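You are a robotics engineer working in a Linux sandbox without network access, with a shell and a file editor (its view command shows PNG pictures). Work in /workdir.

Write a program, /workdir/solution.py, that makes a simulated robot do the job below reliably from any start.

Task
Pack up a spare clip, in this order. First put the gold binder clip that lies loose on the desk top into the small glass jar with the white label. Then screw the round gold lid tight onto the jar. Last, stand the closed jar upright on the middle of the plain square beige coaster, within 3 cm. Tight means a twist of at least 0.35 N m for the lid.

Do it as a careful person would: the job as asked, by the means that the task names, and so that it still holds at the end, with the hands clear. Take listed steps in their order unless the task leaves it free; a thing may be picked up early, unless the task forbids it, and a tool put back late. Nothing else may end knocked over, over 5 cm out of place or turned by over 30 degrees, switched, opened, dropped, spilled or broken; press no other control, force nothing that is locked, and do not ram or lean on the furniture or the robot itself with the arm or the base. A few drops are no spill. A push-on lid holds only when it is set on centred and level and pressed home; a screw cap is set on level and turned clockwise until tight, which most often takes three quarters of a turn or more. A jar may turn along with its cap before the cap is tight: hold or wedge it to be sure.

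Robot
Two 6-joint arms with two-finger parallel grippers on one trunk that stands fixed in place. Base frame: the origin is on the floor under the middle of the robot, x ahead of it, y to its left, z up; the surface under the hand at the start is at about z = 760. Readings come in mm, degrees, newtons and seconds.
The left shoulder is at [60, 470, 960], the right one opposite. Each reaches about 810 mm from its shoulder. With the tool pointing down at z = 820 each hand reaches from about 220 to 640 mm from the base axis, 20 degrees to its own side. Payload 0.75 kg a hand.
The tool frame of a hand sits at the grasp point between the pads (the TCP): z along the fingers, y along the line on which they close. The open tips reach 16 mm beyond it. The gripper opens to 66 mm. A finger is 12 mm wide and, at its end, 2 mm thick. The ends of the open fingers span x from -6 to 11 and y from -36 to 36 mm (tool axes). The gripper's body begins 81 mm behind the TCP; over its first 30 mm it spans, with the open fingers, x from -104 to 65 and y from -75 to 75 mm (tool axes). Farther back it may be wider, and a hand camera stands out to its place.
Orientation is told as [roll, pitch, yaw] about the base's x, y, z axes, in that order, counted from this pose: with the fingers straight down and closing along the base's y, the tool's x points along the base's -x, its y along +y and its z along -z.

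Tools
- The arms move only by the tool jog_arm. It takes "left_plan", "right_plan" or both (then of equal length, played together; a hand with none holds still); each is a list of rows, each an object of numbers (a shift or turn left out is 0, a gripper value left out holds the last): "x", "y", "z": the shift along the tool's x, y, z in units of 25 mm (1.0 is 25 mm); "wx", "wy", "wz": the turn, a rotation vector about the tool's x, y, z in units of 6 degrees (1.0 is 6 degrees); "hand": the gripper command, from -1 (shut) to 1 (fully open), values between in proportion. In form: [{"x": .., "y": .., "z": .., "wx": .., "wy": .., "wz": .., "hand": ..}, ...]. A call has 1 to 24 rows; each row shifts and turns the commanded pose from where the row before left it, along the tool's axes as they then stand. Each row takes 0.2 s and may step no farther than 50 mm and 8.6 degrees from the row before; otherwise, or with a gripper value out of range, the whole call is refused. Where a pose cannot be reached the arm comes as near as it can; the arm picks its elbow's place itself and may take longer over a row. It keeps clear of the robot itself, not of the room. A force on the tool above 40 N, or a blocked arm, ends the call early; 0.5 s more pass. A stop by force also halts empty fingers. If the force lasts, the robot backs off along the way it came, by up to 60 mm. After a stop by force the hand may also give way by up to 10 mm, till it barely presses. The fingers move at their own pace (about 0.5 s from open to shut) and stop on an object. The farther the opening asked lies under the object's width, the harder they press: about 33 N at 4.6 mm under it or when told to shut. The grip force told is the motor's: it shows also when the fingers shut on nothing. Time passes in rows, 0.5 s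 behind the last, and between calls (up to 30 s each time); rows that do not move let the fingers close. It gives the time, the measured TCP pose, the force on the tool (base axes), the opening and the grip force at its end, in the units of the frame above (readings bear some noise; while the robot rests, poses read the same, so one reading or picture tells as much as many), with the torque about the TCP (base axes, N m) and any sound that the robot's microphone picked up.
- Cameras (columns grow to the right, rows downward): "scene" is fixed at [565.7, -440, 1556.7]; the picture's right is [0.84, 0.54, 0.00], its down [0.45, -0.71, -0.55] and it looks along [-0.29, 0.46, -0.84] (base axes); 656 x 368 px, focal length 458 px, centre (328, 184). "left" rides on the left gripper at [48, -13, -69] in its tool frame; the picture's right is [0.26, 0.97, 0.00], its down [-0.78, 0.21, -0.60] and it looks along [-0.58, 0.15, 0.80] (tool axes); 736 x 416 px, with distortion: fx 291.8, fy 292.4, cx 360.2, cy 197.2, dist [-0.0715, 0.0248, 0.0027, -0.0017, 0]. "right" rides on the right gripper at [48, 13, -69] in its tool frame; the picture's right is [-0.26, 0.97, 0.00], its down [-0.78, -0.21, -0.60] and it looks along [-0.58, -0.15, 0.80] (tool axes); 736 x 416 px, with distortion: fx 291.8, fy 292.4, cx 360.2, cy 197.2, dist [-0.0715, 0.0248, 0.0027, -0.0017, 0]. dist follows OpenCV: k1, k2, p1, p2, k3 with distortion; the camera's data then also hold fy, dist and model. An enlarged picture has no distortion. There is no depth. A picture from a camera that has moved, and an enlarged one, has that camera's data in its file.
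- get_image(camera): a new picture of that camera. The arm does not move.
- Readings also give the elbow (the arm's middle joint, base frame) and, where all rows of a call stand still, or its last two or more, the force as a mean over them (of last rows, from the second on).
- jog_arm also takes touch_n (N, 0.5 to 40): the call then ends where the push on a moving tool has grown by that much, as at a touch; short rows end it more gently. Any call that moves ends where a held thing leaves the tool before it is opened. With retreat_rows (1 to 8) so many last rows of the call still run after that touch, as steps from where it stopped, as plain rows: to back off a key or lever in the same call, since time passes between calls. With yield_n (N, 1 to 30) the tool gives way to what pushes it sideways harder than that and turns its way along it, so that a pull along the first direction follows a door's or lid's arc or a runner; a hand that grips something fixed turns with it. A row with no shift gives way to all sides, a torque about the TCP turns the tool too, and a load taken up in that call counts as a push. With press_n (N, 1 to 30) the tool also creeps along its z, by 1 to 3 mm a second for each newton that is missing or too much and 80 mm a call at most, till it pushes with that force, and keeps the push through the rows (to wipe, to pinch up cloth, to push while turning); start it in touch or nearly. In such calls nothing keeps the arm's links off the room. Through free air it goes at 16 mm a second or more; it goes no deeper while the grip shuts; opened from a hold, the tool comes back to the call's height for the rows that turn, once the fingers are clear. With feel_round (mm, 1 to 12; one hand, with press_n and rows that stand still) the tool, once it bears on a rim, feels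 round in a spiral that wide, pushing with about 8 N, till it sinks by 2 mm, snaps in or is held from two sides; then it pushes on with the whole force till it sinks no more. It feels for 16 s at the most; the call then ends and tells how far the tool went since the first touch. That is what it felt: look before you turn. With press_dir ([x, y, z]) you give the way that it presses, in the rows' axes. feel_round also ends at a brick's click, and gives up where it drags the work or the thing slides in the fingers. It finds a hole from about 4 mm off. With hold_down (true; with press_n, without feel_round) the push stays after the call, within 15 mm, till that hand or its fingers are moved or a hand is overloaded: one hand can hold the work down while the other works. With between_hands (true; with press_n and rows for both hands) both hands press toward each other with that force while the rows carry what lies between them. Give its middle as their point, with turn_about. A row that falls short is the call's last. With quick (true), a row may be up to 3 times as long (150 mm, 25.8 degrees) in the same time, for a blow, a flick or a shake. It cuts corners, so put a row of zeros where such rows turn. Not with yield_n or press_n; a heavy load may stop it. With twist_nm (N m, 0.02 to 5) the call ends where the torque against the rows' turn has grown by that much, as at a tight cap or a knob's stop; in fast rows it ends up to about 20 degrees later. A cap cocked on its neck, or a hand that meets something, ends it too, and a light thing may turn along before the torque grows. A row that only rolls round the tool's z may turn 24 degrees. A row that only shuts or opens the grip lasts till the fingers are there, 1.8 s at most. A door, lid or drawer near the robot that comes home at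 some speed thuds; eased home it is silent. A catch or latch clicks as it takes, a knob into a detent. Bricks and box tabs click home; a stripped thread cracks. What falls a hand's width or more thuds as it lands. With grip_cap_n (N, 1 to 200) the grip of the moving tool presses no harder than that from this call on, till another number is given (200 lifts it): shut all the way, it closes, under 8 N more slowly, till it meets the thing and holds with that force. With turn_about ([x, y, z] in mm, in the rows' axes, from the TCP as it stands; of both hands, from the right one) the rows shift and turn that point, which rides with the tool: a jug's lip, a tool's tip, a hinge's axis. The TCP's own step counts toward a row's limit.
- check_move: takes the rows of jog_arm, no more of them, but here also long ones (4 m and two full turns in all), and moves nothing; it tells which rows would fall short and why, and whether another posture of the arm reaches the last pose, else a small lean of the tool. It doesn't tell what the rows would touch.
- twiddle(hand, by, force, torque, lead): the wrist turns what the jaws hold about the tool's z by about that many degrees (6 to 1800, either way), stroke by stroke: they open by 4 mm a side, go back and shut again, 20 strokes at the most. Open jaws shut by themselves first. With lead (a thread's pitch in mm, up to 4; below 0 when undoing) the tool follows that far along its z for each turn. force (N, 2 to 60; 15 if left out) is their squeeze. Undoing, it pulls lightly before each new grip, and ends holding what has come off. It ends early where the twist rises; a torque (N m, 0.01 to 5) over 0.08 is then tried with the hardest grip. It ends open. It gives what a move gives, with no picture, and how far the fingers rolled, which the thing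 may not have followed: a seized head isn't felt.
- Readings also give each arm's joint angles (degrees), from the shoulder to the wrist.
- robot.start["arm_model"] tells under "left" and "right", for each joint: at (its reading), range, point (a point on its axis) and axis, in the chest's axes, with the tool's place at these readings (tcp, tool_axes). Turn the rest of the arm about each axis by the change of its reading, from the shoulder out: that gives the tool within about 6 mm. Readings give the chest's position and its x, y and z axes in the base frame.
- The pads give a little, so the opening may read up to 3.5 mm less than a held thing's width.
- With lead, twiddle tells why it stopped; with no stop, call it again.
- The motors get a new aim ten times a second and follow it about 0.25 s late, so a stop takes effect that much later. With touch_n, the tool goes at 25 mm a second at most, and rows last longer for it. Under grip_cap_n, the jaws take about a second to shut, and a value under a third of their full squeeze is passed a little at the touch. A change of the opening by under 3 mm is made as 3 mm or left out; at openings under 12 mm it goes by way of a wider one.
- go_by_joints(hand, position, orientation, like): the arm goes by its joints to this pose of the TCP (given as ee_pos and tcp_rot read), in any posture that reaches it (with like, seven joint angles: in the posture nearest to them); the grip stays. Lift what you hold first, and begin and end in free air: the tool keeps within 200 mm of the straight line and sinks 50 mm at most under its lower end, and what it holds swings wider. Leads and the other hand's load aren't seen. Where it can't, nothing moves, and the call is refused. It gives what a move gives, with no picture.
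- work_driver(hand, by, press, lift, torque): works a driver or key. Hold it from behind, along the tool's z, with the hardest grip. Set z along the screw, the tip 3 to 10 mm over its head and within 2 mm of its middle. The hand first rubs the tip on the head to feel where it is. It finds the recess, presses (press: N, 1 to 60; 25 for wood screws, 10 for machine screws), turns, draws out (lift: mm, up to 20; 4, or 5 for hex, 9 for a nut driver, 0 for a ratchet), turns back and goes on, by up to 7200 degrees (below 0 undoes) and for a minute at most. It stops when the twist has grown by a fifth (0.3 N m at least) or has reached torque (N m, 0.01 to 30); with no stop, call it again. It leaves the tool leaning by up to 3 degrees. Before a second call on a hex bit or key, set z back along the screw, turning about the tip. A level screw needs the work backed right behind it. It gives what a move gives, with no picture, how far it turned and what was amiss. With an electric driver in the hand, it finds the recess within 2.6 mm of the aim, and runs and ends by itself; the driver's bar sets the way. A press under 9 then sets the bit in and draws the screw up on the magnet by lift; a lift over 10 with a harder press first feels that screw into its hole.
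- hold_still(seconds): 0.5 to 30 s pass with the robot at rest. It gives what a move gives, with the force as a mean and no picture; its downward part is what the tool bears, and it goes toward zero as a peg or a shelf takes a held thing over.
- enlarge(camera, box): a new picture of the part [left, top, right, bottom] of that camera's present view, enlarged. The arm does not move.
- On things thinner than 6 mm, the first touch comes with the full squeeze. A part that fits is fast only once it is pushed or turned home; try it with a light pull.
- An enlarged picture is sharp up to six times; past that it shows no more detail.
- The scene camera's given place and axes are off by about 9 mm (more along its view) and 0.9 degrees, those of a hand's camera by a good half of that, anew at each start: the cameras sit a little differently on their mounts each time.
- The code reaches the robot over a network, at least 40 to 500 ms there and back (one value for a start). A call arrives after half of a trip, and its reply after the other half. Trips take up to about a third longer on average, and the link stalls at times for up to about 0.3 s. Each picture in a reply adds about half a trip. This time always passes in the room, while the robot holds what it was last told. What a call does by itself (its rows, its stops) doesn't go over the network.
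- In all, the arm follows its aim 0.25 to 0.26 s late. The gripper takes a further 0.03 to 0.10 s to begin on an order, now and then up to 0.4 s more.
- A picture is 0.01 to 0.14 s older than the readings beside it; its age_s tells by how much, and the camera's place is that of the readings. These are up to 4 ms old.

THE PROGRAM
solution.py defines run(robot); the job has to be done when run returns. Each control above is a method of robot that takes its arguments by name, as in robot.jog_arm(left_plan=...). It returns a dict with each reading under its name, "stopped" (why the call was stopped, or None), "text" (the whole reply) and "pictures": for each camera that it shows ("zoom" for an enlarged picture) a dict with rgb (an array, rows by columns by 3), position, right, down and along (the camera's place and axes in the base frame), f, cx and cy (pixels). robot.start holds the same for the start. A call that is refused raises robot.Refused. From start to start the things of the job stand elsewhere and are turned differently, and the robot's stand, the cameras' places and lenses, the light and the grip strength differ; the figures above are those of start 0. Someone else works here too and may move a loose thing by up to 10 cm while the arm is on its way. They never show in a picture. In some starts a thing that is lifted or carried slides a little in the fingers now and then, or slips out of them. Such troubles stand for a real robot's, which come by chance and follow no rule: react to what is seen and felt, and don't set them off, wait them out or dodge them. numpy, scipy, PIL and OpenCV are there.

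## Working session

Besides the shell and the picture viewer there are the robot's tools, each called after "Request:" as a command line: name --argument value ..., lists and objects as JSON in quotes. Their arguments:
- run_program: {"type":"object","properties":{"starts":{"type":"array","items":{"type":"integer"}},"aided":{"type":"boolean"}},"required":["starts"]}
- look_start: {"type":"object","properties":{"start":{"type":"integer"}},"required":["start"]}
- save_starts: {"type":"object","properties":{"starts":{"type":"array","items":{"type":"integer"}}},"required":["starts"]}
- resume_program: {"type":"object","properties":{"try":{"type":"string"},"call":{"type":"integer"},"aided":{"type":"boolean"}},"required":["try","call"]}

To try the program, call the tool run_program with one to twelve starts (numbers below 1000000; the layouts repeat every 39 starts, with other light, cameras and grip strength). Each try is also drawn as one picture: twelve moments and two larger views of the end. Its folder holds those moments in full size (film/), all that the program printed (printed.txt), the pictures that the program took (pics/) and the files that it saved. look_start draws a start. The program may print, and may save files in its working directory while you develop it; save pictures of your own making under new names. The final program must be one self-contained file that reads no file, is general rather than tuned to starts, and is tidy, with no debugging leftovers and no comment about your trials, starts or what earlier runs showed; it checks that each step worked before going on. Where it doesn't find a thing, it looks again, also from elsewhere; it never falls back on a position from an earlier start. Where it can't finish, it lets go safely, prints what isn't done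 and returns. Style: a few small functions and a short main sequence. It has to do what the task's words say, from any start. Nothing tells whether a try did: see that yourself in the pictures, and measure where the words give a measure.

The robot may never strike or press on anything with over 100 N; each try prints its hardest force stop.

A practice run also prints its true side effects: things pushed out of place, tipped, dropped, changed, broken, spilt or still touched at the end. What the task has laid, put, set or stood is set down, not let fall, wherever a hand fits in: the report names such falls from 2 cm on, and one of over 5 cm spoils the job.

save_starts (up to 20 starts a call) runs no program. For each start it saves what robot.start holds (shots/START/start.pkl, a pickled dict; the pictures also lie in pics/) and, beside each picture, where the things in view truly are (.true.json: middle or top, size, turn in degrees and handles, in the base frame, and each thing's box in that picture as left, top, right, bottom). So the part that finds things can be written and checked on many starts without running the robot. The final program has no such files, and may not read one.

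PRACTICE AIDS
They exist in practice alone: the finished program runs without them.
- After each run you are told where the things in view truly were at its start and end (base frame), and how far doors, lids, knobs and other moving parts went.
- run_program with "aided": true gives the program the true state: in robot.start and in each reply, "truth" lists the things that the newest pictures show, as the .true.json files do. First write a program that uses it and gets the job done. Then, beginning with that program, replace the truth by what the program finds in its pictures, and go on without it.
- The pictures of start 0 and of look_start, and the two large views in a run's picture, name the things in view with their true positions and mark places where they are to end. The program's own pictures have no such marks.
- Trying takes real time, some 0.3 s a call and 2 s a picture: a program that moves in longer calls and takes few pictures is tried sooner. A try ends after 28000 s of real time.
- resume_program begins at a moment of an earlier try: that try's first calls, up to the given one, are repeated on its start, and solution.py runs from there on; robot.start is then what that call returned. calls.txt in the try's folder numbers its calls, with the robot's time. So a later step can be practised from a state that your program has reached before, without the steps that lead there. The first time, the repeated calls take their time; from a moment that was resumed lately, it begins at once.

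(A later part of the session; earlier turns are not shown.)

Request:
run_program --starts '[1041,1052,1063,1074,1085,1096,1107,1118,1129,1140]'

```text
start 1041: the program ran to its end; ended at 446 s after 290 calls; force stops 0; side effects: none; picture: runs/031_start1041/film.png
truly, at the start (base frame, mm): binder clip middle [493.0, 25.0, 768.0], turned -83.0 degrees; clip jar middle [470.0, -106.0, 804.0], turned -5.0 degrees; chipboard blank middle [358.0, -117.0, 762.0], turned 15.0 degrees; lid middle [470.0, 140.0, 767.0], turned -90.0 degrees; washi tape roll middle [550.0, -220.0, 767.0], turned -90.0 degrees; rubber stamp middle [540.0, 260.0, 792.0], turned -90.0 degrees; chipboard divider middle [615.0, -104.0, 761.0], turned -92.0 degrees; chipboard divider middle [615.0, 116.0, 761.0], turned -88.0 degrees; ink pad lid middle [540.0, 360.0, 776.0], turned -90.0 degrees; ink pad middle [540.0, 360.0, 768.0], turned -90.0 degrees; chipboard divider middle [615.0, 6.0, 761.0], turned -90.0 degrees; artificial succulent middle [695.0, -403.0, 827.0], turned -90.0 degrees; day planner pad middle [665.0, 300.0, 764.0], turned -90.0 degrees
truly, at the end (base frame, mm): binder clip middle [356.0, -120.0, 783.0], turned 1.0 degrees; bead jar top [361.0, -116.0, 768.0], turned -5.0 degrees; clip jar middle [361.0, -116.0, 808.0], turned -5.0 degrees; chipboard blank middle [358.0, -117.0, 762.0], turned 15.0 degrees; lid middle [361.0, -116.0, 848.0], turned -25.0 degrees; ink pad lid middle [540.0, 360.0, 776.0], turned -90.0 degrees; ink pad middle [540.0, 360.0, 768.0], turned -90.0 degrees; rubber stamp middle [540.0, 260.0, 792.0], turned -90.0 degrees; ink pad lid middle [540.0, 470.0, 776.0], turned -90.0 degrees; washi tape roll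 middle [550.0, -220.0, 767.0], turned -90.0 degrees; ink pad middle [540.0, 470.0, 768.0], turned -90.0 degrees; ink blending tool middle [540.0, 560.0, 795.0], turned -90.0 degrees; paint brush middle [280.0, 700.0, 764.0], turned -90.0 degrees; sponge middle [495.0, 645.0, 776.0]
truly, parts that move: hutch drawer slides from 0 (shut) to 164 (open) mm: 0 at the start, 0 to 0 on the way, 0 at the end
Retreating: the jar is not where it was
Done.

start 1052: the program ran to its end; ended at 442 s after 257 calls; force stops 0; side effects: none; picture: runs/031_start1052/film.png
truly, at the start (base frame, mm): binder clip middle [265.0, 56.0, 768.0], turned -141.0 degrees; bead jar top [430.0, 85.0, 764.0], turned 60.0 degrees; clip jar middle [430.0, 85.0, 804.0], turned 60.0 degrees; chipboard blank middle [446.0, -54.0, 762.0], turned -94.0 degrees; washi tape roll middle [550.0, -170.0, 767.0], turned -90.0 degrees; chipboard divider middle [615.0, -54.0, 761.0], turned -92.0 degrees; lid middle [470.0, 190.0, 767.0], turned -90.0 degrees; chipboard divider middle [615.0, 56.0, 761.0], turned -90.0 degrees; rubber stamp middle [540.0, 310.0, 792.0], turned -90.0 degrees; chipboard divider middle [615.0, 166.0, 761.0], turned -88.0 degrees
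truly, at the end (base frame, mm): binder clip middle [447.0, -56.0, 783.0], turned -4.0 degrees; bead jar top [445.0, -57.0, 768.0], turned 59.0 degrees; clip jar middle [445.0, -57.0, 808.0], turned 59.0 degrees; chipboard blank middle [446.0, -54.0, 762.0], turned -94.0 degrees; rubber stamp middle [540.0, 310.0, 792.0], turned -90.0 degrees; ink pad lid middle [540.0, 410.0, 776.0], turned -90.0 degrees; lid middle [445.0, -57.0, 848.0], turned -32.0 degrees; ink pad middle [540.0, 410.0, 768.0], turned -90.0 degrees; ink pad lid middle [540.0, 520.0, 776.0], turned -90.0 degrees; ink pad middle [540.0, 520.0, 768.0], turned -90.0 degrees; washi tape roll middle [550.0, -170.0, 767.0], turned -90.0 degrees
truly, parts that move: hutch drawer slides from 0 (shut) to 164 (open) mm: 0 at the start, 0 to 0 on the way, 0 at the end; stapler arm turns from 0 (shut) to 9 (open) degrees: -0 at the start, -0 to -0 on the way, -0 at the end
Done.

start 1063: the program ran to its end; ended at 556 s after 333 calls; force stops 0; side effects: none; picture: runs/031_start1063/film.png
truly, at the start (base frame, mm): binder clip middle [365.0, 74.0, 768.0], turned -166.0 degrees; bead jar top [533.0, -41.0, 764.0], turned -158.0 degrees; clip jar middle [533.0, -41.0, 804.0], turned -158.0 degrees; chipboard blank middle [496.0, -176.0, 762.0], turned -42.0 degrees; lid middle [520.0, 190.0, 767.0], turned -90.0 degrees; rubber stamp middle [590.0, 310.0, 792.0], turned -90.0 degrees; washi tape roll middle [600.0, -170.0, 767.0], turned -90.0 degrees
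truly, at the end (base frame, mm): binder clip middle [506.0, -180.0, 783.0], turned 86.0 degrees; bead jar top [499.0, -180.0, 768.0], turned -162.0 degrees; clip jar middle [499.0, -180.0, 808.0], turned -162.0 degrees; chipboard blank middle [496.0, -176.0, 762.0], turned -42.0 degrees; lid middle [499.0, -180.0, 848.0], turned -39.0 degrees; rubber stamp middle [590.0, 310.0, 792.0], turned -90.0 degrees; ink pad lid middle [590.0, 410.0, 776.0], turned -90.0 degrees; ink pad middle [590.0, 410.0, 768.0], turned -90.0 degrees; washi tape roll middle [600.0, -170.0, 767.0], turned -90.0 degrees; ink pad lid middle [590.0, 520.0, 776.0], turned -90.0 degrees; ink pad middle [590.0, 520.0, 768.0], turned -90.0 degrees
truly, parts that move: stapler arm turns from 0 (shut) to 9 (open) degrees: -0 at the start, -0 to -0 on the way, -0 at the end; hutch drawer slides from 0 (shut) to 164 (open) mm: 0 at the start, 0 to 0 on the way, 0 at the end; embosser button slides from 0 (shut) to 7 (open) mm: -0 at the start, -0 to -0 on the way, -0 at the end
Retreating: the jar is not where it was
Done.

start 1074: the program ran to its end; ended at 507 s after 279 calls; force stops 0; side effects: none; picture: runs/031_start1074/film.png
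truly, at the start (base frame, mm): binder clip middle [321.0, -83.0, 768.0], turned -102.0 degrees; bead jar top [481.0, 36.0, 764.0], turned -125.0 degrees; clip jar middle [481.0, 36.0, 804.0], turned -125.0 degrees; chipboard blank middle [478.0, -128.0, 762.0], turned 0.0 degrees; lid middle [470.0, 140.0, 767.0], turned -90.0 degrees; rubber stamp middle [540.0, 260.0, 792.0], turned -90.0 degrees; washi tape roll middle [550.0, -220.0, 767.0], turned -90.0 degrees; ink pad lid middle [540.0, 360.0, 776.0], turned -90.0 degrees; ink pad middle [540.0, 360.0, 768.0], turned -90.0 degrees; chipboard divider middle [615.0, 116.0, 761.0], turned -88.0 degrees; chipboard divider middle [615.0, -104.0, 761.0], turned -92.0 degrees; chipboard divider middle [615.0, 6.0, 761.0], turned -90.0 degrees; ink pad lid middle [540.0, 470.0, 776.0], turned -90.0 degrees; day planner pad middle [665.0, 300.0, 764.0], turned -90.0 degrees; artificial succulent middle [695.0, -403.0, 827.0], turned -90.0 degrees
truly, at the end (base frame, mm): binder clip middle [484.0, -148.0, 783.0], turned 178.0 degrees; bead jar top [484.0, -139.0, 768.0], turned -135.0 degrees; clip jar middle [484.0, -139.0, 808.0], turned -135.0 degrees; chipboard blank middle [478.0, -128.0, 762.0], turned 0.0 degrees; lid middle [484.0, -139.0, 848.0], turned -38.0 degrees; ink pad lid middle [540.0, 360.0, 776.0], turned -90.0 degrees; rubber stamp middle [540.0, 260.0, 792.0], turned -90.0 degrees; ink pad middle [540.0, 360.0, 768.0], turned -90.0 degrees; ink pad lid middle [540.0, 470.0, 776.0], turned -90.0 degrees; washi tape roll middle [550.0, -220.0, 767.0], turned -90.0 degrees
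truly, parts that move: hutch drawer slides from 0 (shut) to 164 (open) mm: 0 at the start, 0 to 0 on the way, 0 at the end
Done.

start 1085: the program ran to its end; ended at 397 s after 259 calls; force stops 0; side effects: none; picture: runs/031_start1085/film.png
truly, at the start (base frame, mm): binder clip middle [312.0, -170.0, 768.0], turned -29.0 degrees; bead jar top [350.0, -54.0, 764.0], turned -50.0 degrees; clip jar middle [350.0, -54.0, 804.0], turned -50.0 degrees; chipboard blank middle [410.0, -173.0, 762.0], turned -10.0 degrees; lid middle [470.0, 140.0, 767.0], turned -90.0 degrees; rubber stamp middle [540.0, 260.0, 792.0], turned -90.0 degrees; chipboard divider middle [615.0, 116.0, 761.0], turned -88.0 degrees; chipboard divider middle [615.0, 6.0, 761.0], turned -90.0 degrees; washi tape roll middle [550.0, -220.0, 767.0], turned -90.0 degrees; ink pad lid middle [540.0, 360.0, 776.0], turned -90.0 degrees; chipboard divider middle [615.0, -104.0, 761.0], turned -92.0 degrees
truly, at the end (base frame, mm): binder clip middle [404.0, -175.0, 783.0], turned -172.0 degrees; bead jar top [411.0, -170.0, 768.0], turned -47.0 degrees; clip jar middle [411.0, -170.0, 808.0], turned -47.0 degrees; chipboard blank middle [410.0, -173.0, 762.0], turned -10.0 degrees; lid middle [411.0, -170.0, 848.0], turned -23.0 degrees; ink pad lid middle [540.0, 360.0, 776.0], turned -90.0 degrees; rubber stamp middle [540.0, 260.0, 792.0], turned -90.0 degrees; ink pad lid middle [540.0, 470.0, 776.0], turned -90.0 degrees; washi tape roll middle [550.0, -220.0, 767.0], turned -90.0 degrees; sponge middle [495.0, 645.0, 776.0]
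truly, parts that move: hutch drawer slides from 0 (shut) to 164 (open) mm: 0 at the start, 0 to 0 on the way, 0 at the end
Done.

start 1096: the program ran to its end; ended at 441 s after 265 calls; force stops 0; side effects: none; picture: runs/031_start1096/film.png
truly, at the start (base frame, mm): binder clip middle [349.0, -4.0, 768.0], turned -145.0 degrees; bead jar top [457.0, 84.0, 764.0], turned -4.0 degrees; clip jar middle [457.0, 84.0, 804.0], turned -4.0 degrees; chipboard blank middle [439.0, -42.0, 762.0], turned 2.0 degrees; washi tape roll middle [550.0, -170.0, 767.0], turned -90.0 degrees; lid middle [470.0, 190.0, 767.0], turned -90.0 degrees; chipboard divider middle [615.0, -54.0, 761.0], turned -92.0 degrees; chipboard divider middle [615.0, 56.0, 761.0], turned -90.0 degrees; rubber stamp middle [540.0, 310.0, 792.0], turned -90.0 degrees; chipboard divider middle [615.0, 166.0, 761.0], turned -88.0 degrees
truly, at the end (base frame, mm): binder clip middle [439.0, -41.0, 783.0], turned 82.0 degrees; bead jar top [442.0, -42.0, 768.0], turned -14.0 degrees; clip jar middle [442.0, -42.0, 808.0], turned -14.0 degrees; chipboard blank middle [439.0, -42.0, 762.0], turned 2.0 degrees; rubber stamp middle [540.0, 310.0, 792.0], turned -90.0 degrees; ink pad lid middle [540.0, 410.0, 776.0], turned -90.0 degrees; ink pad middle [540.0, 410.0, 768.0], turned -90.0 degrees; lid middle [442.0, -42.0, 848.0], turned -37.0 degrees; ink pad lid middle [540.0, 520.0, 776.0], turned -90.0 degrees; washi tape roll middle [550.0, -170.0, 767.0], turned -90.0 degrees; ink pad middle [540.0, 520.0, 768.0], turned -90.0 degrees
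truly, parts that move: hutch drawer slides from 0 (shut) to 164 (open) mm: 0 at the start, 0 to 0 on the way, 0 at the end; stapler arm turns from 0 (shut) to 9 (open) degrees: -0 at the start, -0 to -0 on the way, -0 at the end
Done.

start 1107: the program ran to its end; ended at 435 s after 282 calls; force stops 0; side effects: none; picture: runs/031_start1107/film.png
truly, at the start (base frame, mm): binder clip middle [383.0, 57.0, 768.0], turned 84.0 degrees; bead jar top [482.0, -58.0, 764.0], turned -161.0 degrees; clip jar middle [482.0, -58.0, 804.0], turned -161.0 degrees; chipboard blank middle [370.0, -34.0, 762.0], turned -16.0 degrees; lid middle [470.0, 140.0, 767.0], turned -90.0 degrees; rubber stamp middle [540.0, 260.0, 792.0], turned -90.0 degrees; chipboard divider middle [615.0, 116.0, 761.0], turned -88.0 degrees; chipboard divider middle [615.0, 6.0, 761.0], turned -90.0 degrees; ink pad lid middle [540.0, 360.0, 776.0], turned -90.0 degrees; ink pad middle [540.0, 360.0, 768.0], turned -90.0 degrees; chipboard divider middle [615.0, -104.0, 761.0], turned -92.0 degrees; washi tape roll middle [550.0, -220.0, 767.0], turned -90.0 degrees; day planner pad middle [665.0, 300.0, 764.0], turned -90.0 degrees
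truly, at the end (base frame, mm): binder clip middle [367.0, -28.0, 783.0], turned -94.0 degrees; bead jar top [369.0, -29.0, 768.0], turned -160.0 degrees; clip jar middle [369.0, -29.0, 808.0], turned -160.0 degrees; chipboard blank middle [370.0, -34.0, 762.0], turned -16.0 degrees; ink pad lid middle [540.0, 360.0, 776.0], turned -90.0 degrees; lid middle [369.0, -29.0, 848.0], turned -25.0 degrees; rubber stamp middle [540.0, 260.0, 792.0], turned -90.0 degrees; ink pad middle [540.0, 470.0, 768.0], turned -90.0 degrees; washi tape roll middle [550.0, -220.0, 767.0], turned -90.0 degrees; ink blending tool middle [540.0, 560.0, 795.0], turned -90.0 degrees; sponge middle [495.0, 645.0, 776.0]
truly, parts that move: hutch drawer slides from 0 (shut) to 164 (open) mm: 0 at the start, 0 to 0 on the way, 0 at the end
Done.

start 1118: the program ran to its end; ended at 410 s after 262 calls; force stops 0; side effects: none; picture: runs/031_start1118/film.png
truly, at the start (base frame, mm): binder clip middle [294.0, -45.0, 768.0], turned -56.0 degrees; bead jar top [415.0, -37.0, 764.0], turned -90.0 degrees; clip jar middle [415.0, -37.0, 804.0], turned -90.0 degrees; chipboard blank middle [345.0, -131.0, 762.0], turned 92.0 degrees; lid middle [470.0, 190.0, 767.0], turned -90.0 degrees; washi tape roll middle [550.0, -170.0, 767.0], turned -90.0 degrees; rubber stamp middle [540.0, 310.0, 792.0], turned -90.0 degrees
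truly, at the end (base frame, mm): binder clip middle [361.0, -136.0, 780.0], turned 52.0 degrees; bead jar top [354.0, -137.0, 768.0], turned -84.0 degrees; clip jar middle [354.0, -137.0, 808.0], turned -84.0 degrees; chipboard blank middle [345.0, -131.0, 762.0], turned 92.0 degrees; lid middle [354.0, -137.0, 848.0], turned -22.0 degrees; rubber stamp middle [540.0, 310.0, 792.0], turned -90.0 degrees; ink pad lid middle [540.0, 410.0, 776.0], turned -90.0 degrees; ink pad middle [540.0, 410.0, 768.0], turned -90.0 degrees; ink pad lid middle [540.0, 520.0, 776.0], turned -90.0 degrees; washi tape roll middle [550.0, -170.0, 767.0], turned -90.0 degrees
truly, parts that move: hutch drawer slides from 0 (shut) to 164 (open) mm: 0 at the start, 0 to 0 on the way, 0 at the end
Done.

start 1129: the program ran to its end; ended at 423 s after 252 calls; force stops 0; side effects: none; picture: runs/031_start1129/film.png
truly, at the start (base frame, mm): binder clip middle [383.0, -24.0, 768.0], turned 1.0 degrees; bead jar top [425.0, 137.0, 764.0], turned 30.0 degrees; clip jar middle [425.0, 137.0, 804.0], turned 30.0 degrees; chipboard blank middle [479.0, -140.0, 762.0], turned -140.0 degrees; lid middle [520.0, 190.0, 767.0], turned -90.0 degrees; rubber stamp middle [590.0, 310.0, 792.0], turned -90.0 degrees; washi tape roll middle [600.0, -170.0, 767.0], turned -90.0 degrees; ink pad lid middle [590.0, 410.0, 776.0], turned -90.0 degrees; chipboard divider middle [665.0, -54.0, 761.0], turned -92.0 degrees; ink pad middle [590.0, 410.0, 768.0], turned -90.0 degrees; chipboard divider middle [665.0, 166.0, 761.0], turned -88.0 degrees; chipboard divider middle [665.0, 56.0, 761.0], turned -90.0 degrees
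truly, at the end (base frame, mm): binder clip middle [480.0, -143.0, 783.0], turned 151.0 degrees; bead jar top [479.0, -141.0, 768.0], turned 29.0 degrees; clip jar middle [479.0, -141.0, 808.0], turned 29.0 degrees; chipboard blank middle [479.0, -140.0, 762.0], turned -140.0 degrees; lid middle [479.0, -141.0, 848.0], turned -31.0 degrees; rubber stamp middle [590.0, 310.0, 792.0], turned -90.0 degrees; ink pad lid middle [590.0, 410.0, 776.0], turned -90.0 degrees; ink pad middle [590.0, 410.0, 768.0], turned -90.0 degrees; ink pad lid middle [590.0, 520.0, 776.0], turned -90.0 degrees; ink pad middle [590.0, 520.0, 768.0], turned -90.0 degrees; washi tape roll middle [600.0, -170.0, 767.0], turned -90.0 degrees
truly, parts that move: hutch drawer slides from 0 (shut) to 164 (open) mm: 0 at the start, 0 to 0 on the way, 0 at the end; embosser button slides from 0 (shut) to 7 (open) mm: -0 at the start, -0 to -0 on the way, -0 at the end
Done.

start 1140: the program ran to its end; ended at 616 s after 320 calls; force stops 1, the hardest at 40 N; side effects: none; picture: runs/031_start1140/film.png
truly, at the start (base frame, mm): binder clip middle [257.0, -8.0, 768.0], turned 137.0 degrees; bead jar top [429.0, -25.0, 764.0], turned 86.0 degrees; clip jar middle [429.0, -25.0, 804.0], turned 86.0 degrees; chipboard blank middle [406.0, -178.0, 762.0], turned -127.0 degrees; lid middle [470.0, 90.0, 767.0], turned -90.0 degrees; rubber stamp middle [540.0, 210.0, 792.0], turned -90.0 degrees; washi tape roll middle [550.0, -270.0, 767.0], turned -90.0 degrees; chipboard divider middle [615.0, 66.0, 761.0], turned -88.0 degrees; ink pad lid middle [540.0, 310.0, 776.0], turned -90.0 degrees; ink pad middle [540.0, 310.0, 768.0], turned -90.0 degrees; chipboard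 divider middle [615.0, -44.0, 761.0], turned -90.0 degrees; chipboard divider middle [615.0, -154.0, 761.0], turned -92.0 degrees
truly, at the end (base frame, mm): binder clip middle [411.0, -171.0, 783.0], turned 28.0 degrees; bead jar top [411.0, -180.0, 768.0], turned 84.0 degrees; clip jar middle [411.0, -180.0, 808.0], turned 84.0 degrees; chipboard blank middle [406.0, -178.0, 762.0], turned -127.0 degrees; lid middle [411.0, -180.0, 848.0], turned -25.0 degrees; ink pad lid middle [540.0, 310.0, 776.0], turned -90.0 degrees; ink pad middle [540.0, 310.0, 768.0], turned -90.0 degrees; ink pad lid middle [540.0, 420.0, 776.0], turned -90.0 degrees; ink pad middle [540.0, 420.0, 768.0], turned -90.0 degrees; washi tape roll middle [550.0, -270.0, 767.0], turned -90.0 degrees; rubber stamp middle [540.0, 210.0, 792.0], turned -90.0 degrees; ink blending tool middle [540.0, 510.0, 795.0], turned -90.0 degrees; paint brush middle [280.0, 650.0, 764.0], turned -90.0 degrees; sponge middle [495.0, 595.0, 776.0]
truly, parts that move: stapler arm turns from 0 (shut) to 9 (open) degrees: -0 at the start, -0 to -0 on the way, -0 at the end; hutch drawer slides from 0 (shut) to 164 (open) mm: 0 at the start, 0 to 0 on the way, 0 at the end
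Retreating: the left arm was stopped: stopped in row 3 (left hand): the force on the tool passed its limit at 40 N (the readings are from after the stop); the commanded pose is now the measured one
Done.
```

```bash
cd /workdir; cp solution.py dev/main_031.py; ls runs/031_start1140 | head; grep -n -i 'stop\|force' runs/031_start1140/calls.txt | head -5 | cut -c1-250; sed -n 1,3p runs/031_start1140/calls.txt | cut -c1-300; ls runs/031_start1140/pics | wc -l;  ls runs/031_start1140/pics | tr '\n' ' ' | sed 's/_zoom//g; s/\.png//g; s/[0-9a-z_]*\.json //g' | cut -c1-600
```

```text
calls.txt
film
film.png
pics
printed.txt
solution.py
1 1.0 s jog_arm
2 3.9 s jog_arm
3 6.6 s jog_arm
152
000_left 000_right 000_scene 005 007 010 015 018 020 023 024 028 029 031 032 036 039 042 044 048 051 055 057 061 069 072 077 080 088 090 097 106 107 109 126 136 140 145 149 151 154 156 172 174 177 184 187 189 193 195 211 213 217 219 221 229 232 234 239 241 246 248 250 258 259 273 275 332 336 337 339 341 344 346 361 362 
```

View /workdir/runs/031_start1140/film.png

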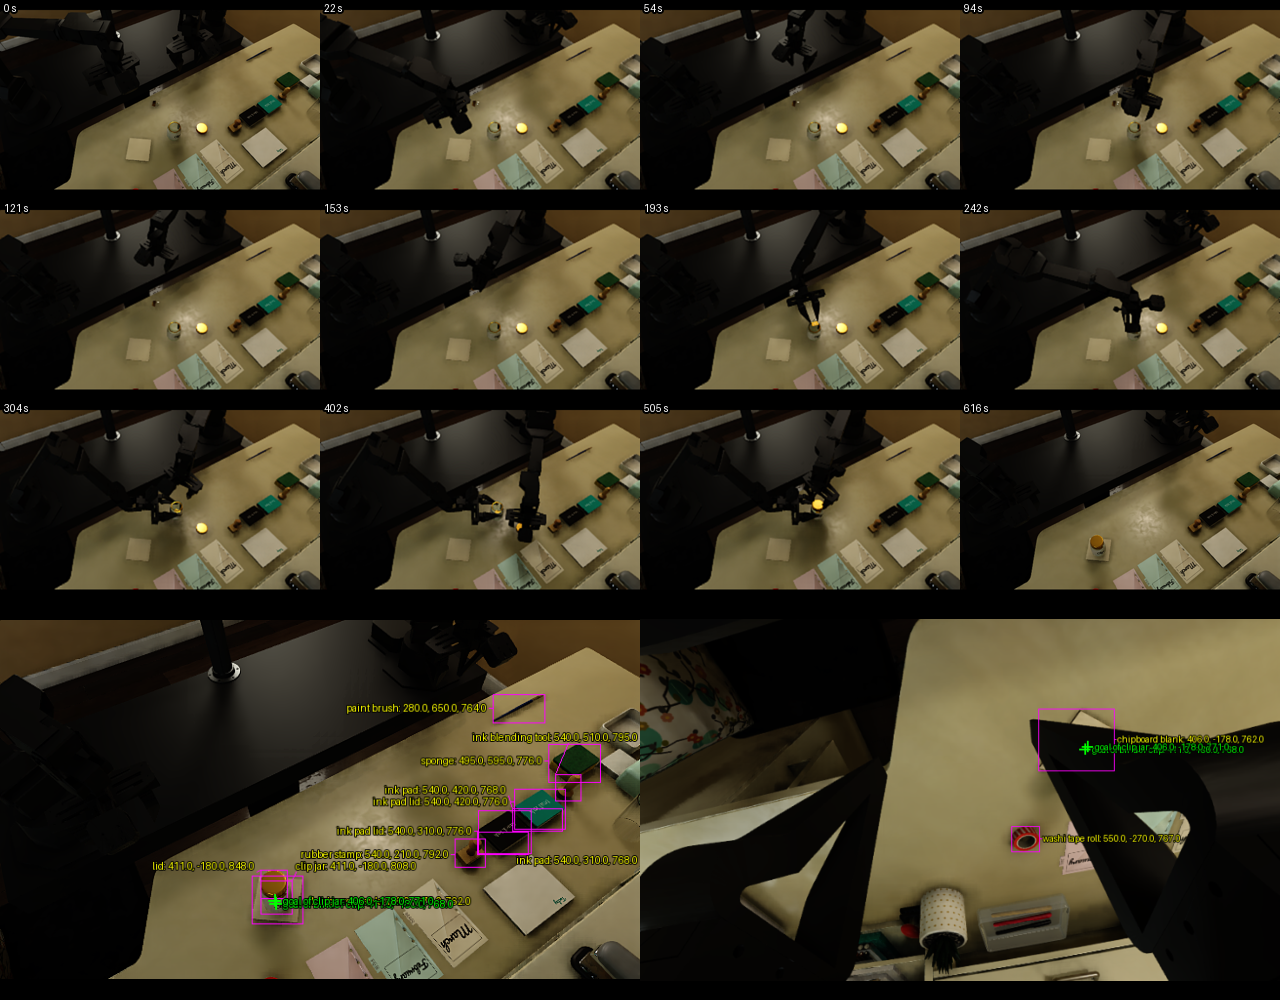

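```bash
cd /workdir && diff solution.py dev/main.py && wc -l solution.py && ls && sed -n 1,330p solution.py
```

```text
1020 solution.py
dev
pics
runs
shots
solution.py
start0
view
"""Put the binder clip into the jar, screw the lid on and stand the jar on the coaster.

Lengths are in mm, angles in degrees, places in the base frame.
"""
from collections import namedtuple

import cv2
import numpy as np
from scipy import ndimage
from scipy.optimize import least_squares, lsq_linear
from scipy.spatial.transform import Rotation

DESK, DESK_FRONT, DESK_BACK = 760.0, 215.0, 660.0
FREE_STRIP = 360.0  # x at which a low hand is clear of the robot's stand and of the things at the back
WORK_SPOT = np.array([350.0, 40.0, DESK])
CLEAR_HEIGHT = 900.0
UP = np.array([0.0, 0.0, 1.0])
TOOL_DOWN = np.diag([-1.0, 1.0, -1.0])

# The things. Heights on the jar are counted from its gold ring, which lies at the foot of its neck.
RING_HEIGHT, RING_RADIUS, RIM, JAR_WIDTH = 73.5, 21.9, 14.5, 56.0
LID_HEIGHT, LID_RADIUS, LID_SEAT = 14.7, 23.4, 4.0
LID_GRIP = (2 * LID_RADIUS - 3, 2 * LID_RADIUS + 2)
CLIP_WIDTH = 25.0
COASTER_SIDE, COASTER_HEIGHT = 90.0, 4.0
TWIST_WANTED, TWIST_ENOUGH = 0.45, 0.38  # N m, beyond the wrist's own friction

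# The arms; points are in tool axes.
FULL_OPENING = 66.0
PINCH = np.array([2.0, 0.0, 16.0])
TIP_CORNER = np.array([9.3, 0.0, 16.0])
WRIST = np.array([0.0, 0.0, -200.0])
WRIST_REACH = 572.0
WRIST_FRICTION = 0.13, 0.17  # N m, least and most to allow for
JOINT_GIVE = np.radians([0.25, 0.385, 0.2, 0.6, 0.6, 0.6])  # for each N m
HAND_CORNERS = np.array([PINCH] + [[x, y, -81.0] for x in (-104, 65) for y in (-75, 75)])

RNG = np.random.default_rng(0)


class Trouble(Exception):
    """A step did not work."""


def require(condition, otherwise):
    if not condition:
        raise Trouble(otherwise)


# ---------------------------------------------------------------- geometry

def unit(vector):
    return vector / np.linalg.norm(vector, axis=-1, keepdims=True)


def turn(degrees):
    """Rotation matrix (or matrices) of a rotation vector given in degrees."""
    return Rotation.from_rotvec(np.radians(degrees)).as_matrix()


def turn_vector(matrix):
    return np.degrees(Rotation.from_matrix(matrix).as_rotvec())


def tilt_onto(start, goal):
    """The smallest rotation that takes one direction to another."""
    return Rotation.align_vectors([goal], [start])[0].as_matrix()


def heading(vector):
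    return np.degrees(np.arctan2(vector[1], vector[0]))


def level(yaw):
    return turn(UP * yaw)[:, 0]


def fingers_down(yaw):
    return turn(UP * yaw) @ TOOL_DOWN


def apart(one, other):
    """Distance as seen from above."""
    return np.linalg.norm(one[..., :2] - other[..., :2], axis=-1)


def pose_error(pose, goal):
    """How far a pose is off, in mm or degrees; height counts half."""
    return max(np.linalg.norm((goal[0] - pose[0]) * [1, 1, 0.5]), np.linalg.norm(turn_vector(goal[1] @ pose[1].T)) - 0.5)


def at_height(place, z):
    return np.array([place[0], place[1], z], float)


def circle(radius, z=0.0, count=48):
    phi = np.linspace(0, 2 * np.pi, count, endpoint=False)
    return np.column_stack([radius * np.cos(phi), radius * np.sin(phi), np.full(count, z)])


def prism(profile, width):
    return np.array([[x, side * width / 2, z] for x, z in profile for side in (-1, 1)])


LID_SHAPE = np.vstack([circle(LID_RADIUS), circle(LID_RADIUS, LID_HEIGHT - 1), circle(LID_RADIUS - 1, LID_HEIGHT)])
JAR_SHAPE = np.vstack([circle(JAR_WIDTH / 2), circle(JAR_WIDTH / 2, RING_HEIGHT + RIM + 6)])
# The clip's body is a wedge; its origin lies on the desk under the wedge, and its wire handles point along x.
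CLIP_SHAPE = prism([(-8, 7.2), (-8, 8.8), (6, 15.6), (6, 0.4)], CLIP_WIDTH)
HANDLES_SHAPE = prism([(9, 0), (9, 16), (22, 16), (22, 0)], 14)
CLIP_BOX = prism([(-8, 0), (-8, 16), (22, 16), (22, 0)], CLIP_WIDTH)


# ---------------------------------------------------------------- pictures

def ramp(values, low, high):
    return np.clip((values - low) / (high - low), 0, 1).astype(np.float32)


def blur(image, sigma):
    return cv2.GaussianBlur(image.astype(np.float32), (0, 0), sigma)


class View:
    """An undistorted picture with the place and axes of its camera."""

    def __init__(self, picture):
        self.rgb = picture["rgb"]
        self.place = np.array(picture["position"], float)
        self.axes = np.column_stack([picture[key] for key in ("right", "down", "along")])
        self.focal = picture["f"]
        self.centre = np.array([picture["cx"], picture["cy"]]) - 0.5
        self.shown = np.ones(self.rgb.shape[:2], np.float32)

    def pixel(self, points):
        local = (points - self.place) @ self.axes
        return self.centre + self.focal * local[..., :2] / np.maximum(local[..., 2:], 1.0)

    def scale(self, point):
        """Pixels per mm at that point."""
        return self.focal / max((point - self.place) @ self.axes[:, 2], 1.0)

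    def sight_axes(self, point):
        """Two directions across the line of sight to a point, and the one along it."""
        return tilt_onto(self.axes[:, 2], point - self.place) @ self.axes

    def outline(self, points, margin=0.0):
        """Mask of a convex solid, widened by so many mm."""
        mask = np.zeros(self.rgb.shape[:2], np.uint8)
        corners = np.clip(self.pixel(points) * 16, -1e5, 1e5).astype(np.int32)
        cv2.fillConvexPoly(mask, cv2.convexHull(corners), 1, shift=4)
        return cv2.distanceTransform(1 - mask, cv2.DIST_L2, 3) <= margin * self.scale(points[0])

    def hide(self, points, margin):
        """Mark a convex solid as standing in the way of what is sought."""
        self.shown[self.outline(points, margin)] = 0

    def flattened(self, image, corner, size, yaw=0.0):
        """An image of this view laid onto a level square, at one pixel a mm; its columns run along the yaw."""
        lens = np.array([[self.focal, 0, self.centre[0]], [0, self.focal, self.centre[1]], [0, 0, 1]])
        warp = lens @ self.axes.T @ np.column_stack([level(yaw), level(yaw + 90), corner - self.place])
        return cv2.warpPerspective(image, warp, (size, size), flags=cv2.INTER_LINEAR | cv2.WARP_INVERSE_MAP,
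                                   borderMode=cv2.BORDER_REPLICATE)

    def light(self):
        return np.log(blur(self.rgb.mean(axis=2), 0.8) + 5)

    def colours(self, faint=0.25, full=0.55):
        """Two maps from 0 to 1: gold (warmer than the desk but not red, or mirroring a lamp) and black (the robot)."""
        rgb = blur(self.rgb, 0.8)
        (red, green, blue), light = np.moveaxis(rgb, 2, 0), rgb.mean(axis=2)
        lit = light > 0.5 * np.percentile(light, 80)
        usual = np.median(light[lit])
        warmth = np.log((red + 0.05 * usual) / (blue + 0.05 * usual))
        yellowish = ramp((green - blue) / np.maximum(red - blue, 1), 0.15, 0.28)
        coloured = ramp(warmth - np.median(warmth[lit]), faint, full) * yellowish
        glinting = ramp(light / usual, 1.35, 1.55) * ramp(red, 205, 225)
        return np.maximum(coloured, glinting), ramp(rgb.max(axis=2) / usual, 0.3, 0.18)


# ---------------------------------------------------------------- finding things roughly

def band(inner, outer):
    radius = np.hypot(*np.mgrid[-40:41, -40:41])
    inside = (inner <= radius) & (radius <= outer)
    return inside / inside.sum()


def gold_pattern(kernel, faint, full):
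    """A scorer for gold that is spread round a point like the kernel."""
    def scores(view, middle, radius):
        corner = middle - [radius, radius, 0]
        plan = view.flattened(view.colours(faint, full)[0], corner, 2 * radius)
        yield cv2.filter2D(plan, -1, kernel), corner, 0.0
    return scores


def square_pattern(bare):
    """A scorer for a light square of the coaster's size: plain and whole if bare, else partly hidden."""
    def scores(view, middle, radius):
        light = view.light()
        for yaw in range(0, 90, 4):
            corner = middle - radius * (level(yaw) + level(yaw + 90))
            plan, shown = (view.flattened(image, corner, 2 * radius, yaw) for image in (light, view.shown))
            sides, marks = [], 0
            for axis in (0, 1):
                step = (np.roll(plan, -2, axis) - np.roll(plan, 2, axis)) * shown
                marks += cv2.blur(ramp(np.abs(step), 0.06, 0.2), (66, 66))
                for way in (1, -1):
                    edge = ndimage.uniform_filter1d(np.clip(way * step / 0.08, -1, 1) + 0.4 * (1 - shown), 75, 1 - axis)
                    near = ndimage.maximum_filter1d(edge, 9, axis) + 0.3 * edge
                    sides.append(np.roll(near / 1.3, way * int(COASTER_SIDE / 2), axis))
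            weakest = np.min(sides, axis=0)
            yield (weakest - 6 * marks if bare else (weakest + np.mean(sides, axis=0)) / 2), corner, yaw
    return scores


Thing = namedtuple("Thing", "name height pattern least")
CLIP = Thing("clip", 8.0, gold_pattern(band(0, 7) - 2.5 * band(20, 26), 0.4, 1.1), 0.5)
LID = Thing("lid", 11.0, gold_pattern(band(0, 19) - 2 * band(34, 40), 0.9, 1.7), 0.5)
OPEN_JAR = Thing("jar", RING_HEIGHT, gold_pattern(band(20, 24) - 0.7 * (band(26, 29) + band(14, 17)), 0.15, 0.7), 0.3)
CLOSED_JAR = LID._replace(name="closed jar", height=RING_HEIGHT + LID_SEAT + LID.height)
COASTER = Thing("coaster", COASTER_HEIGHT, square_pattern(bare=True), 0.45)
COVERED_COASTER = COASTER._replace(pattern=square_pattern(bare=False), least=0.51)


def scan(view, thing, around, radius):
    """Score and place of the best match for a thing within so many mm of a point."""
    found = [(0.0, around)]
    for scores, corner, yaw in thing.pattern(view, at_height(around, DESK + thing.height), radius + 50):
        peaks = (scores == cv2.dilate(scores, np.ones((25, 25)))) & (scores > 0.1)
        for row, column in np.argwhere(peaks):
            place = corner + column * level(yaw) + row * level(yaw + 90)
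            pixel = view.pixel(place)
            in_view = np.all(pixel > 8) and np.all(pixel < np.array(view.rgb.shape[1::-1]) - 8)
            if in_view and DESK_FRONT - 20 < place[0] < DESK_BACK and apart(place, around) < radius:
                found.append((float(scores[row, column]), place))
    return max(found, key=lambda match: match[0])


# ---------------------------------------------------------------- measuring things closely

def climb(score, spread, rounds, count):
    """The offsets with the best score, within three times their spread, by a random search that narrows in."""
    spread = np.array(spread, float)
    mean, scatter = 0 * spread, np.diag(spread ** 2)
    for _ in range(rounds):
        tries = RNG.multivariate_normal(mean, scatter, count).clip(-3 * spread, 3 * spread)
        best = tries[np.argsort(-score(tries))[:count // 6]]
        scatter = 0.3 * scatter + 0.7 * (best - mean).T @ (best - mean) / len(best)
        mean = best.mean(axis=0)
    return mean


def ring_scores(view, gold, centres, axes):
    """How much of a thin gold band shows where the jar's ring would lie, for each pose."""
    spokes = circle(1.0) @ np.swapaxes(axes, -1, -2)
    points = centres[:, None] + RING_RADIUS * spokes
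    across = unit(np.cross(np.cross(axes[..., None, :, 2], spokes), points - view.place))
    across *= np.sign((across * spokes).sum(axis=-1, keepdims=True))
    pixels = (np.moveaxis(view.pixel(points + step * across), -1, 0)[::-1] for step in (-2.2, -0.8, 0.8, 2.2))
    inside, inner, outer, outside = (ndimage.map_coordinates(gold, at, order=1) for at in pixels)
    return (np.minimum(inner, outer) - 0.7 * outside - 0.3 * inside).clip(0).mean(axis=1)


def fit_ring(view, guess, across, along, tilt):
    """Centre, axis and score of the jar's ring.

    It may be off the guess by so many mm across and along the line of sight, and lean by about the tilt; seen
    nearly edge on, it is kept from leaning so far that its top would be taken for its underside.
    """
    gold = view.colours(full=1.0)[0] * view.shown
    sight, scale = view.sight_axes(guess), view.scale(guess)
    steps, depths = np.arange(-across, across + 0.1, 1.2), np.unique(np.linspace(-along, along, 5))
    grid = guess + np.stack(np.meshgrid(steps, steps, depths), -1).reshape(-1, 3) @ sight.T
    centre = grid[np.argmax(ring_scores(view, blur(gold, 0.6 * scale), grid, np.eye(3)))]
    sharp, facing = blur(gold, 0.35 * scale), turn(UP * heading(sight[:, 2]))

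    def pose(offsets):
        return centre + offsets[:, :3] @ sight.T, turn(offsets[:, 3:] @ facing.T)

    shift, nod = max(1, across / 15), min(tilt, 10 * abs(unit(centre - view.place)[2]))
    found = climb(lambda tries: ring_scores(view, sharp, *pose(tries)), [shift, shift, along / 4, tilt, nod, 0], 24, 300)
    centres, axes = pose(found[None])
    return centres[0], axes[0][:, 2], ring_scores(view, gold, centres, axes)[0]


def gold_cover(view):
    """A function that sums, inside a convex solid's outline, +1 for gold, 0 for black and -1 for the rest."""
    gold, black = view.colours()
    running = np.cumsum(2 * gold - 1 + black * (1 - gold), axis=1, dtype=float)
    height, width = gold.shape

    def cover(points):
        hull = cv2.convexHull(view.pixel(points).astype(np.float32))[:, 0]
        hull = np.roll(hull, -np.argmin(hull[:, 1]), axis=0)
        low = np.argmax(hull[:, 1])
        rows = np.arange(max(np.ceil(hull[0, 1]), 0), min(hull[low, 1], height - 1))
        ends = []
        for side in (hull[:low + 1], np.vstack([hull[:1], hull[:low - 1:-1]])):
            columns = np.clip(np.interp(rows, side[:, 1], side[:, 0]) - 0.5, 0, width - 1)
            ends.append(ndimage.map_coordinates(running, [rows, columns], order=1))
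        return np.sum(ends[0] - ends[1])

    return cover


def fit_solid(view, shape, place, axes, spread):
    """Place, axes and match (1 is perfect) of a gold solid near a guess.

    The spread tells how far off the guess may be: across and along the line of sight, and about the solid's axes.
    """
    cover, sight, middle = gold_cover(view), view.sight_axes(place), shape.mean(axis=0)

    def pose(offsets):
        turned = axes @ turn(offsets[3:])
        return place + sight @ offsets[:3] + (axes - turned) @ middle, turned

    def corners(offsets):
        origin, turned = pose(offsets)
        return origin + shape @ turned.T

    found = climb(lambda tries: np.array([cover(corners(one)) for one in tries]), spread, 20, 96)
    gold, black = view.colours()
    inside = view.outline(corners(found))
    around = view.outline(corners(found), 3) & ~inside
    share = gold[inside].sum() / max(np.maximum(1 - black, gold)[inside].sum(), 0.5 * inside.sum(), 1)
    return *pose(found), share - gold[around].sum() / max(around.sum(), 1)


def fit_clip(view, guess):
```

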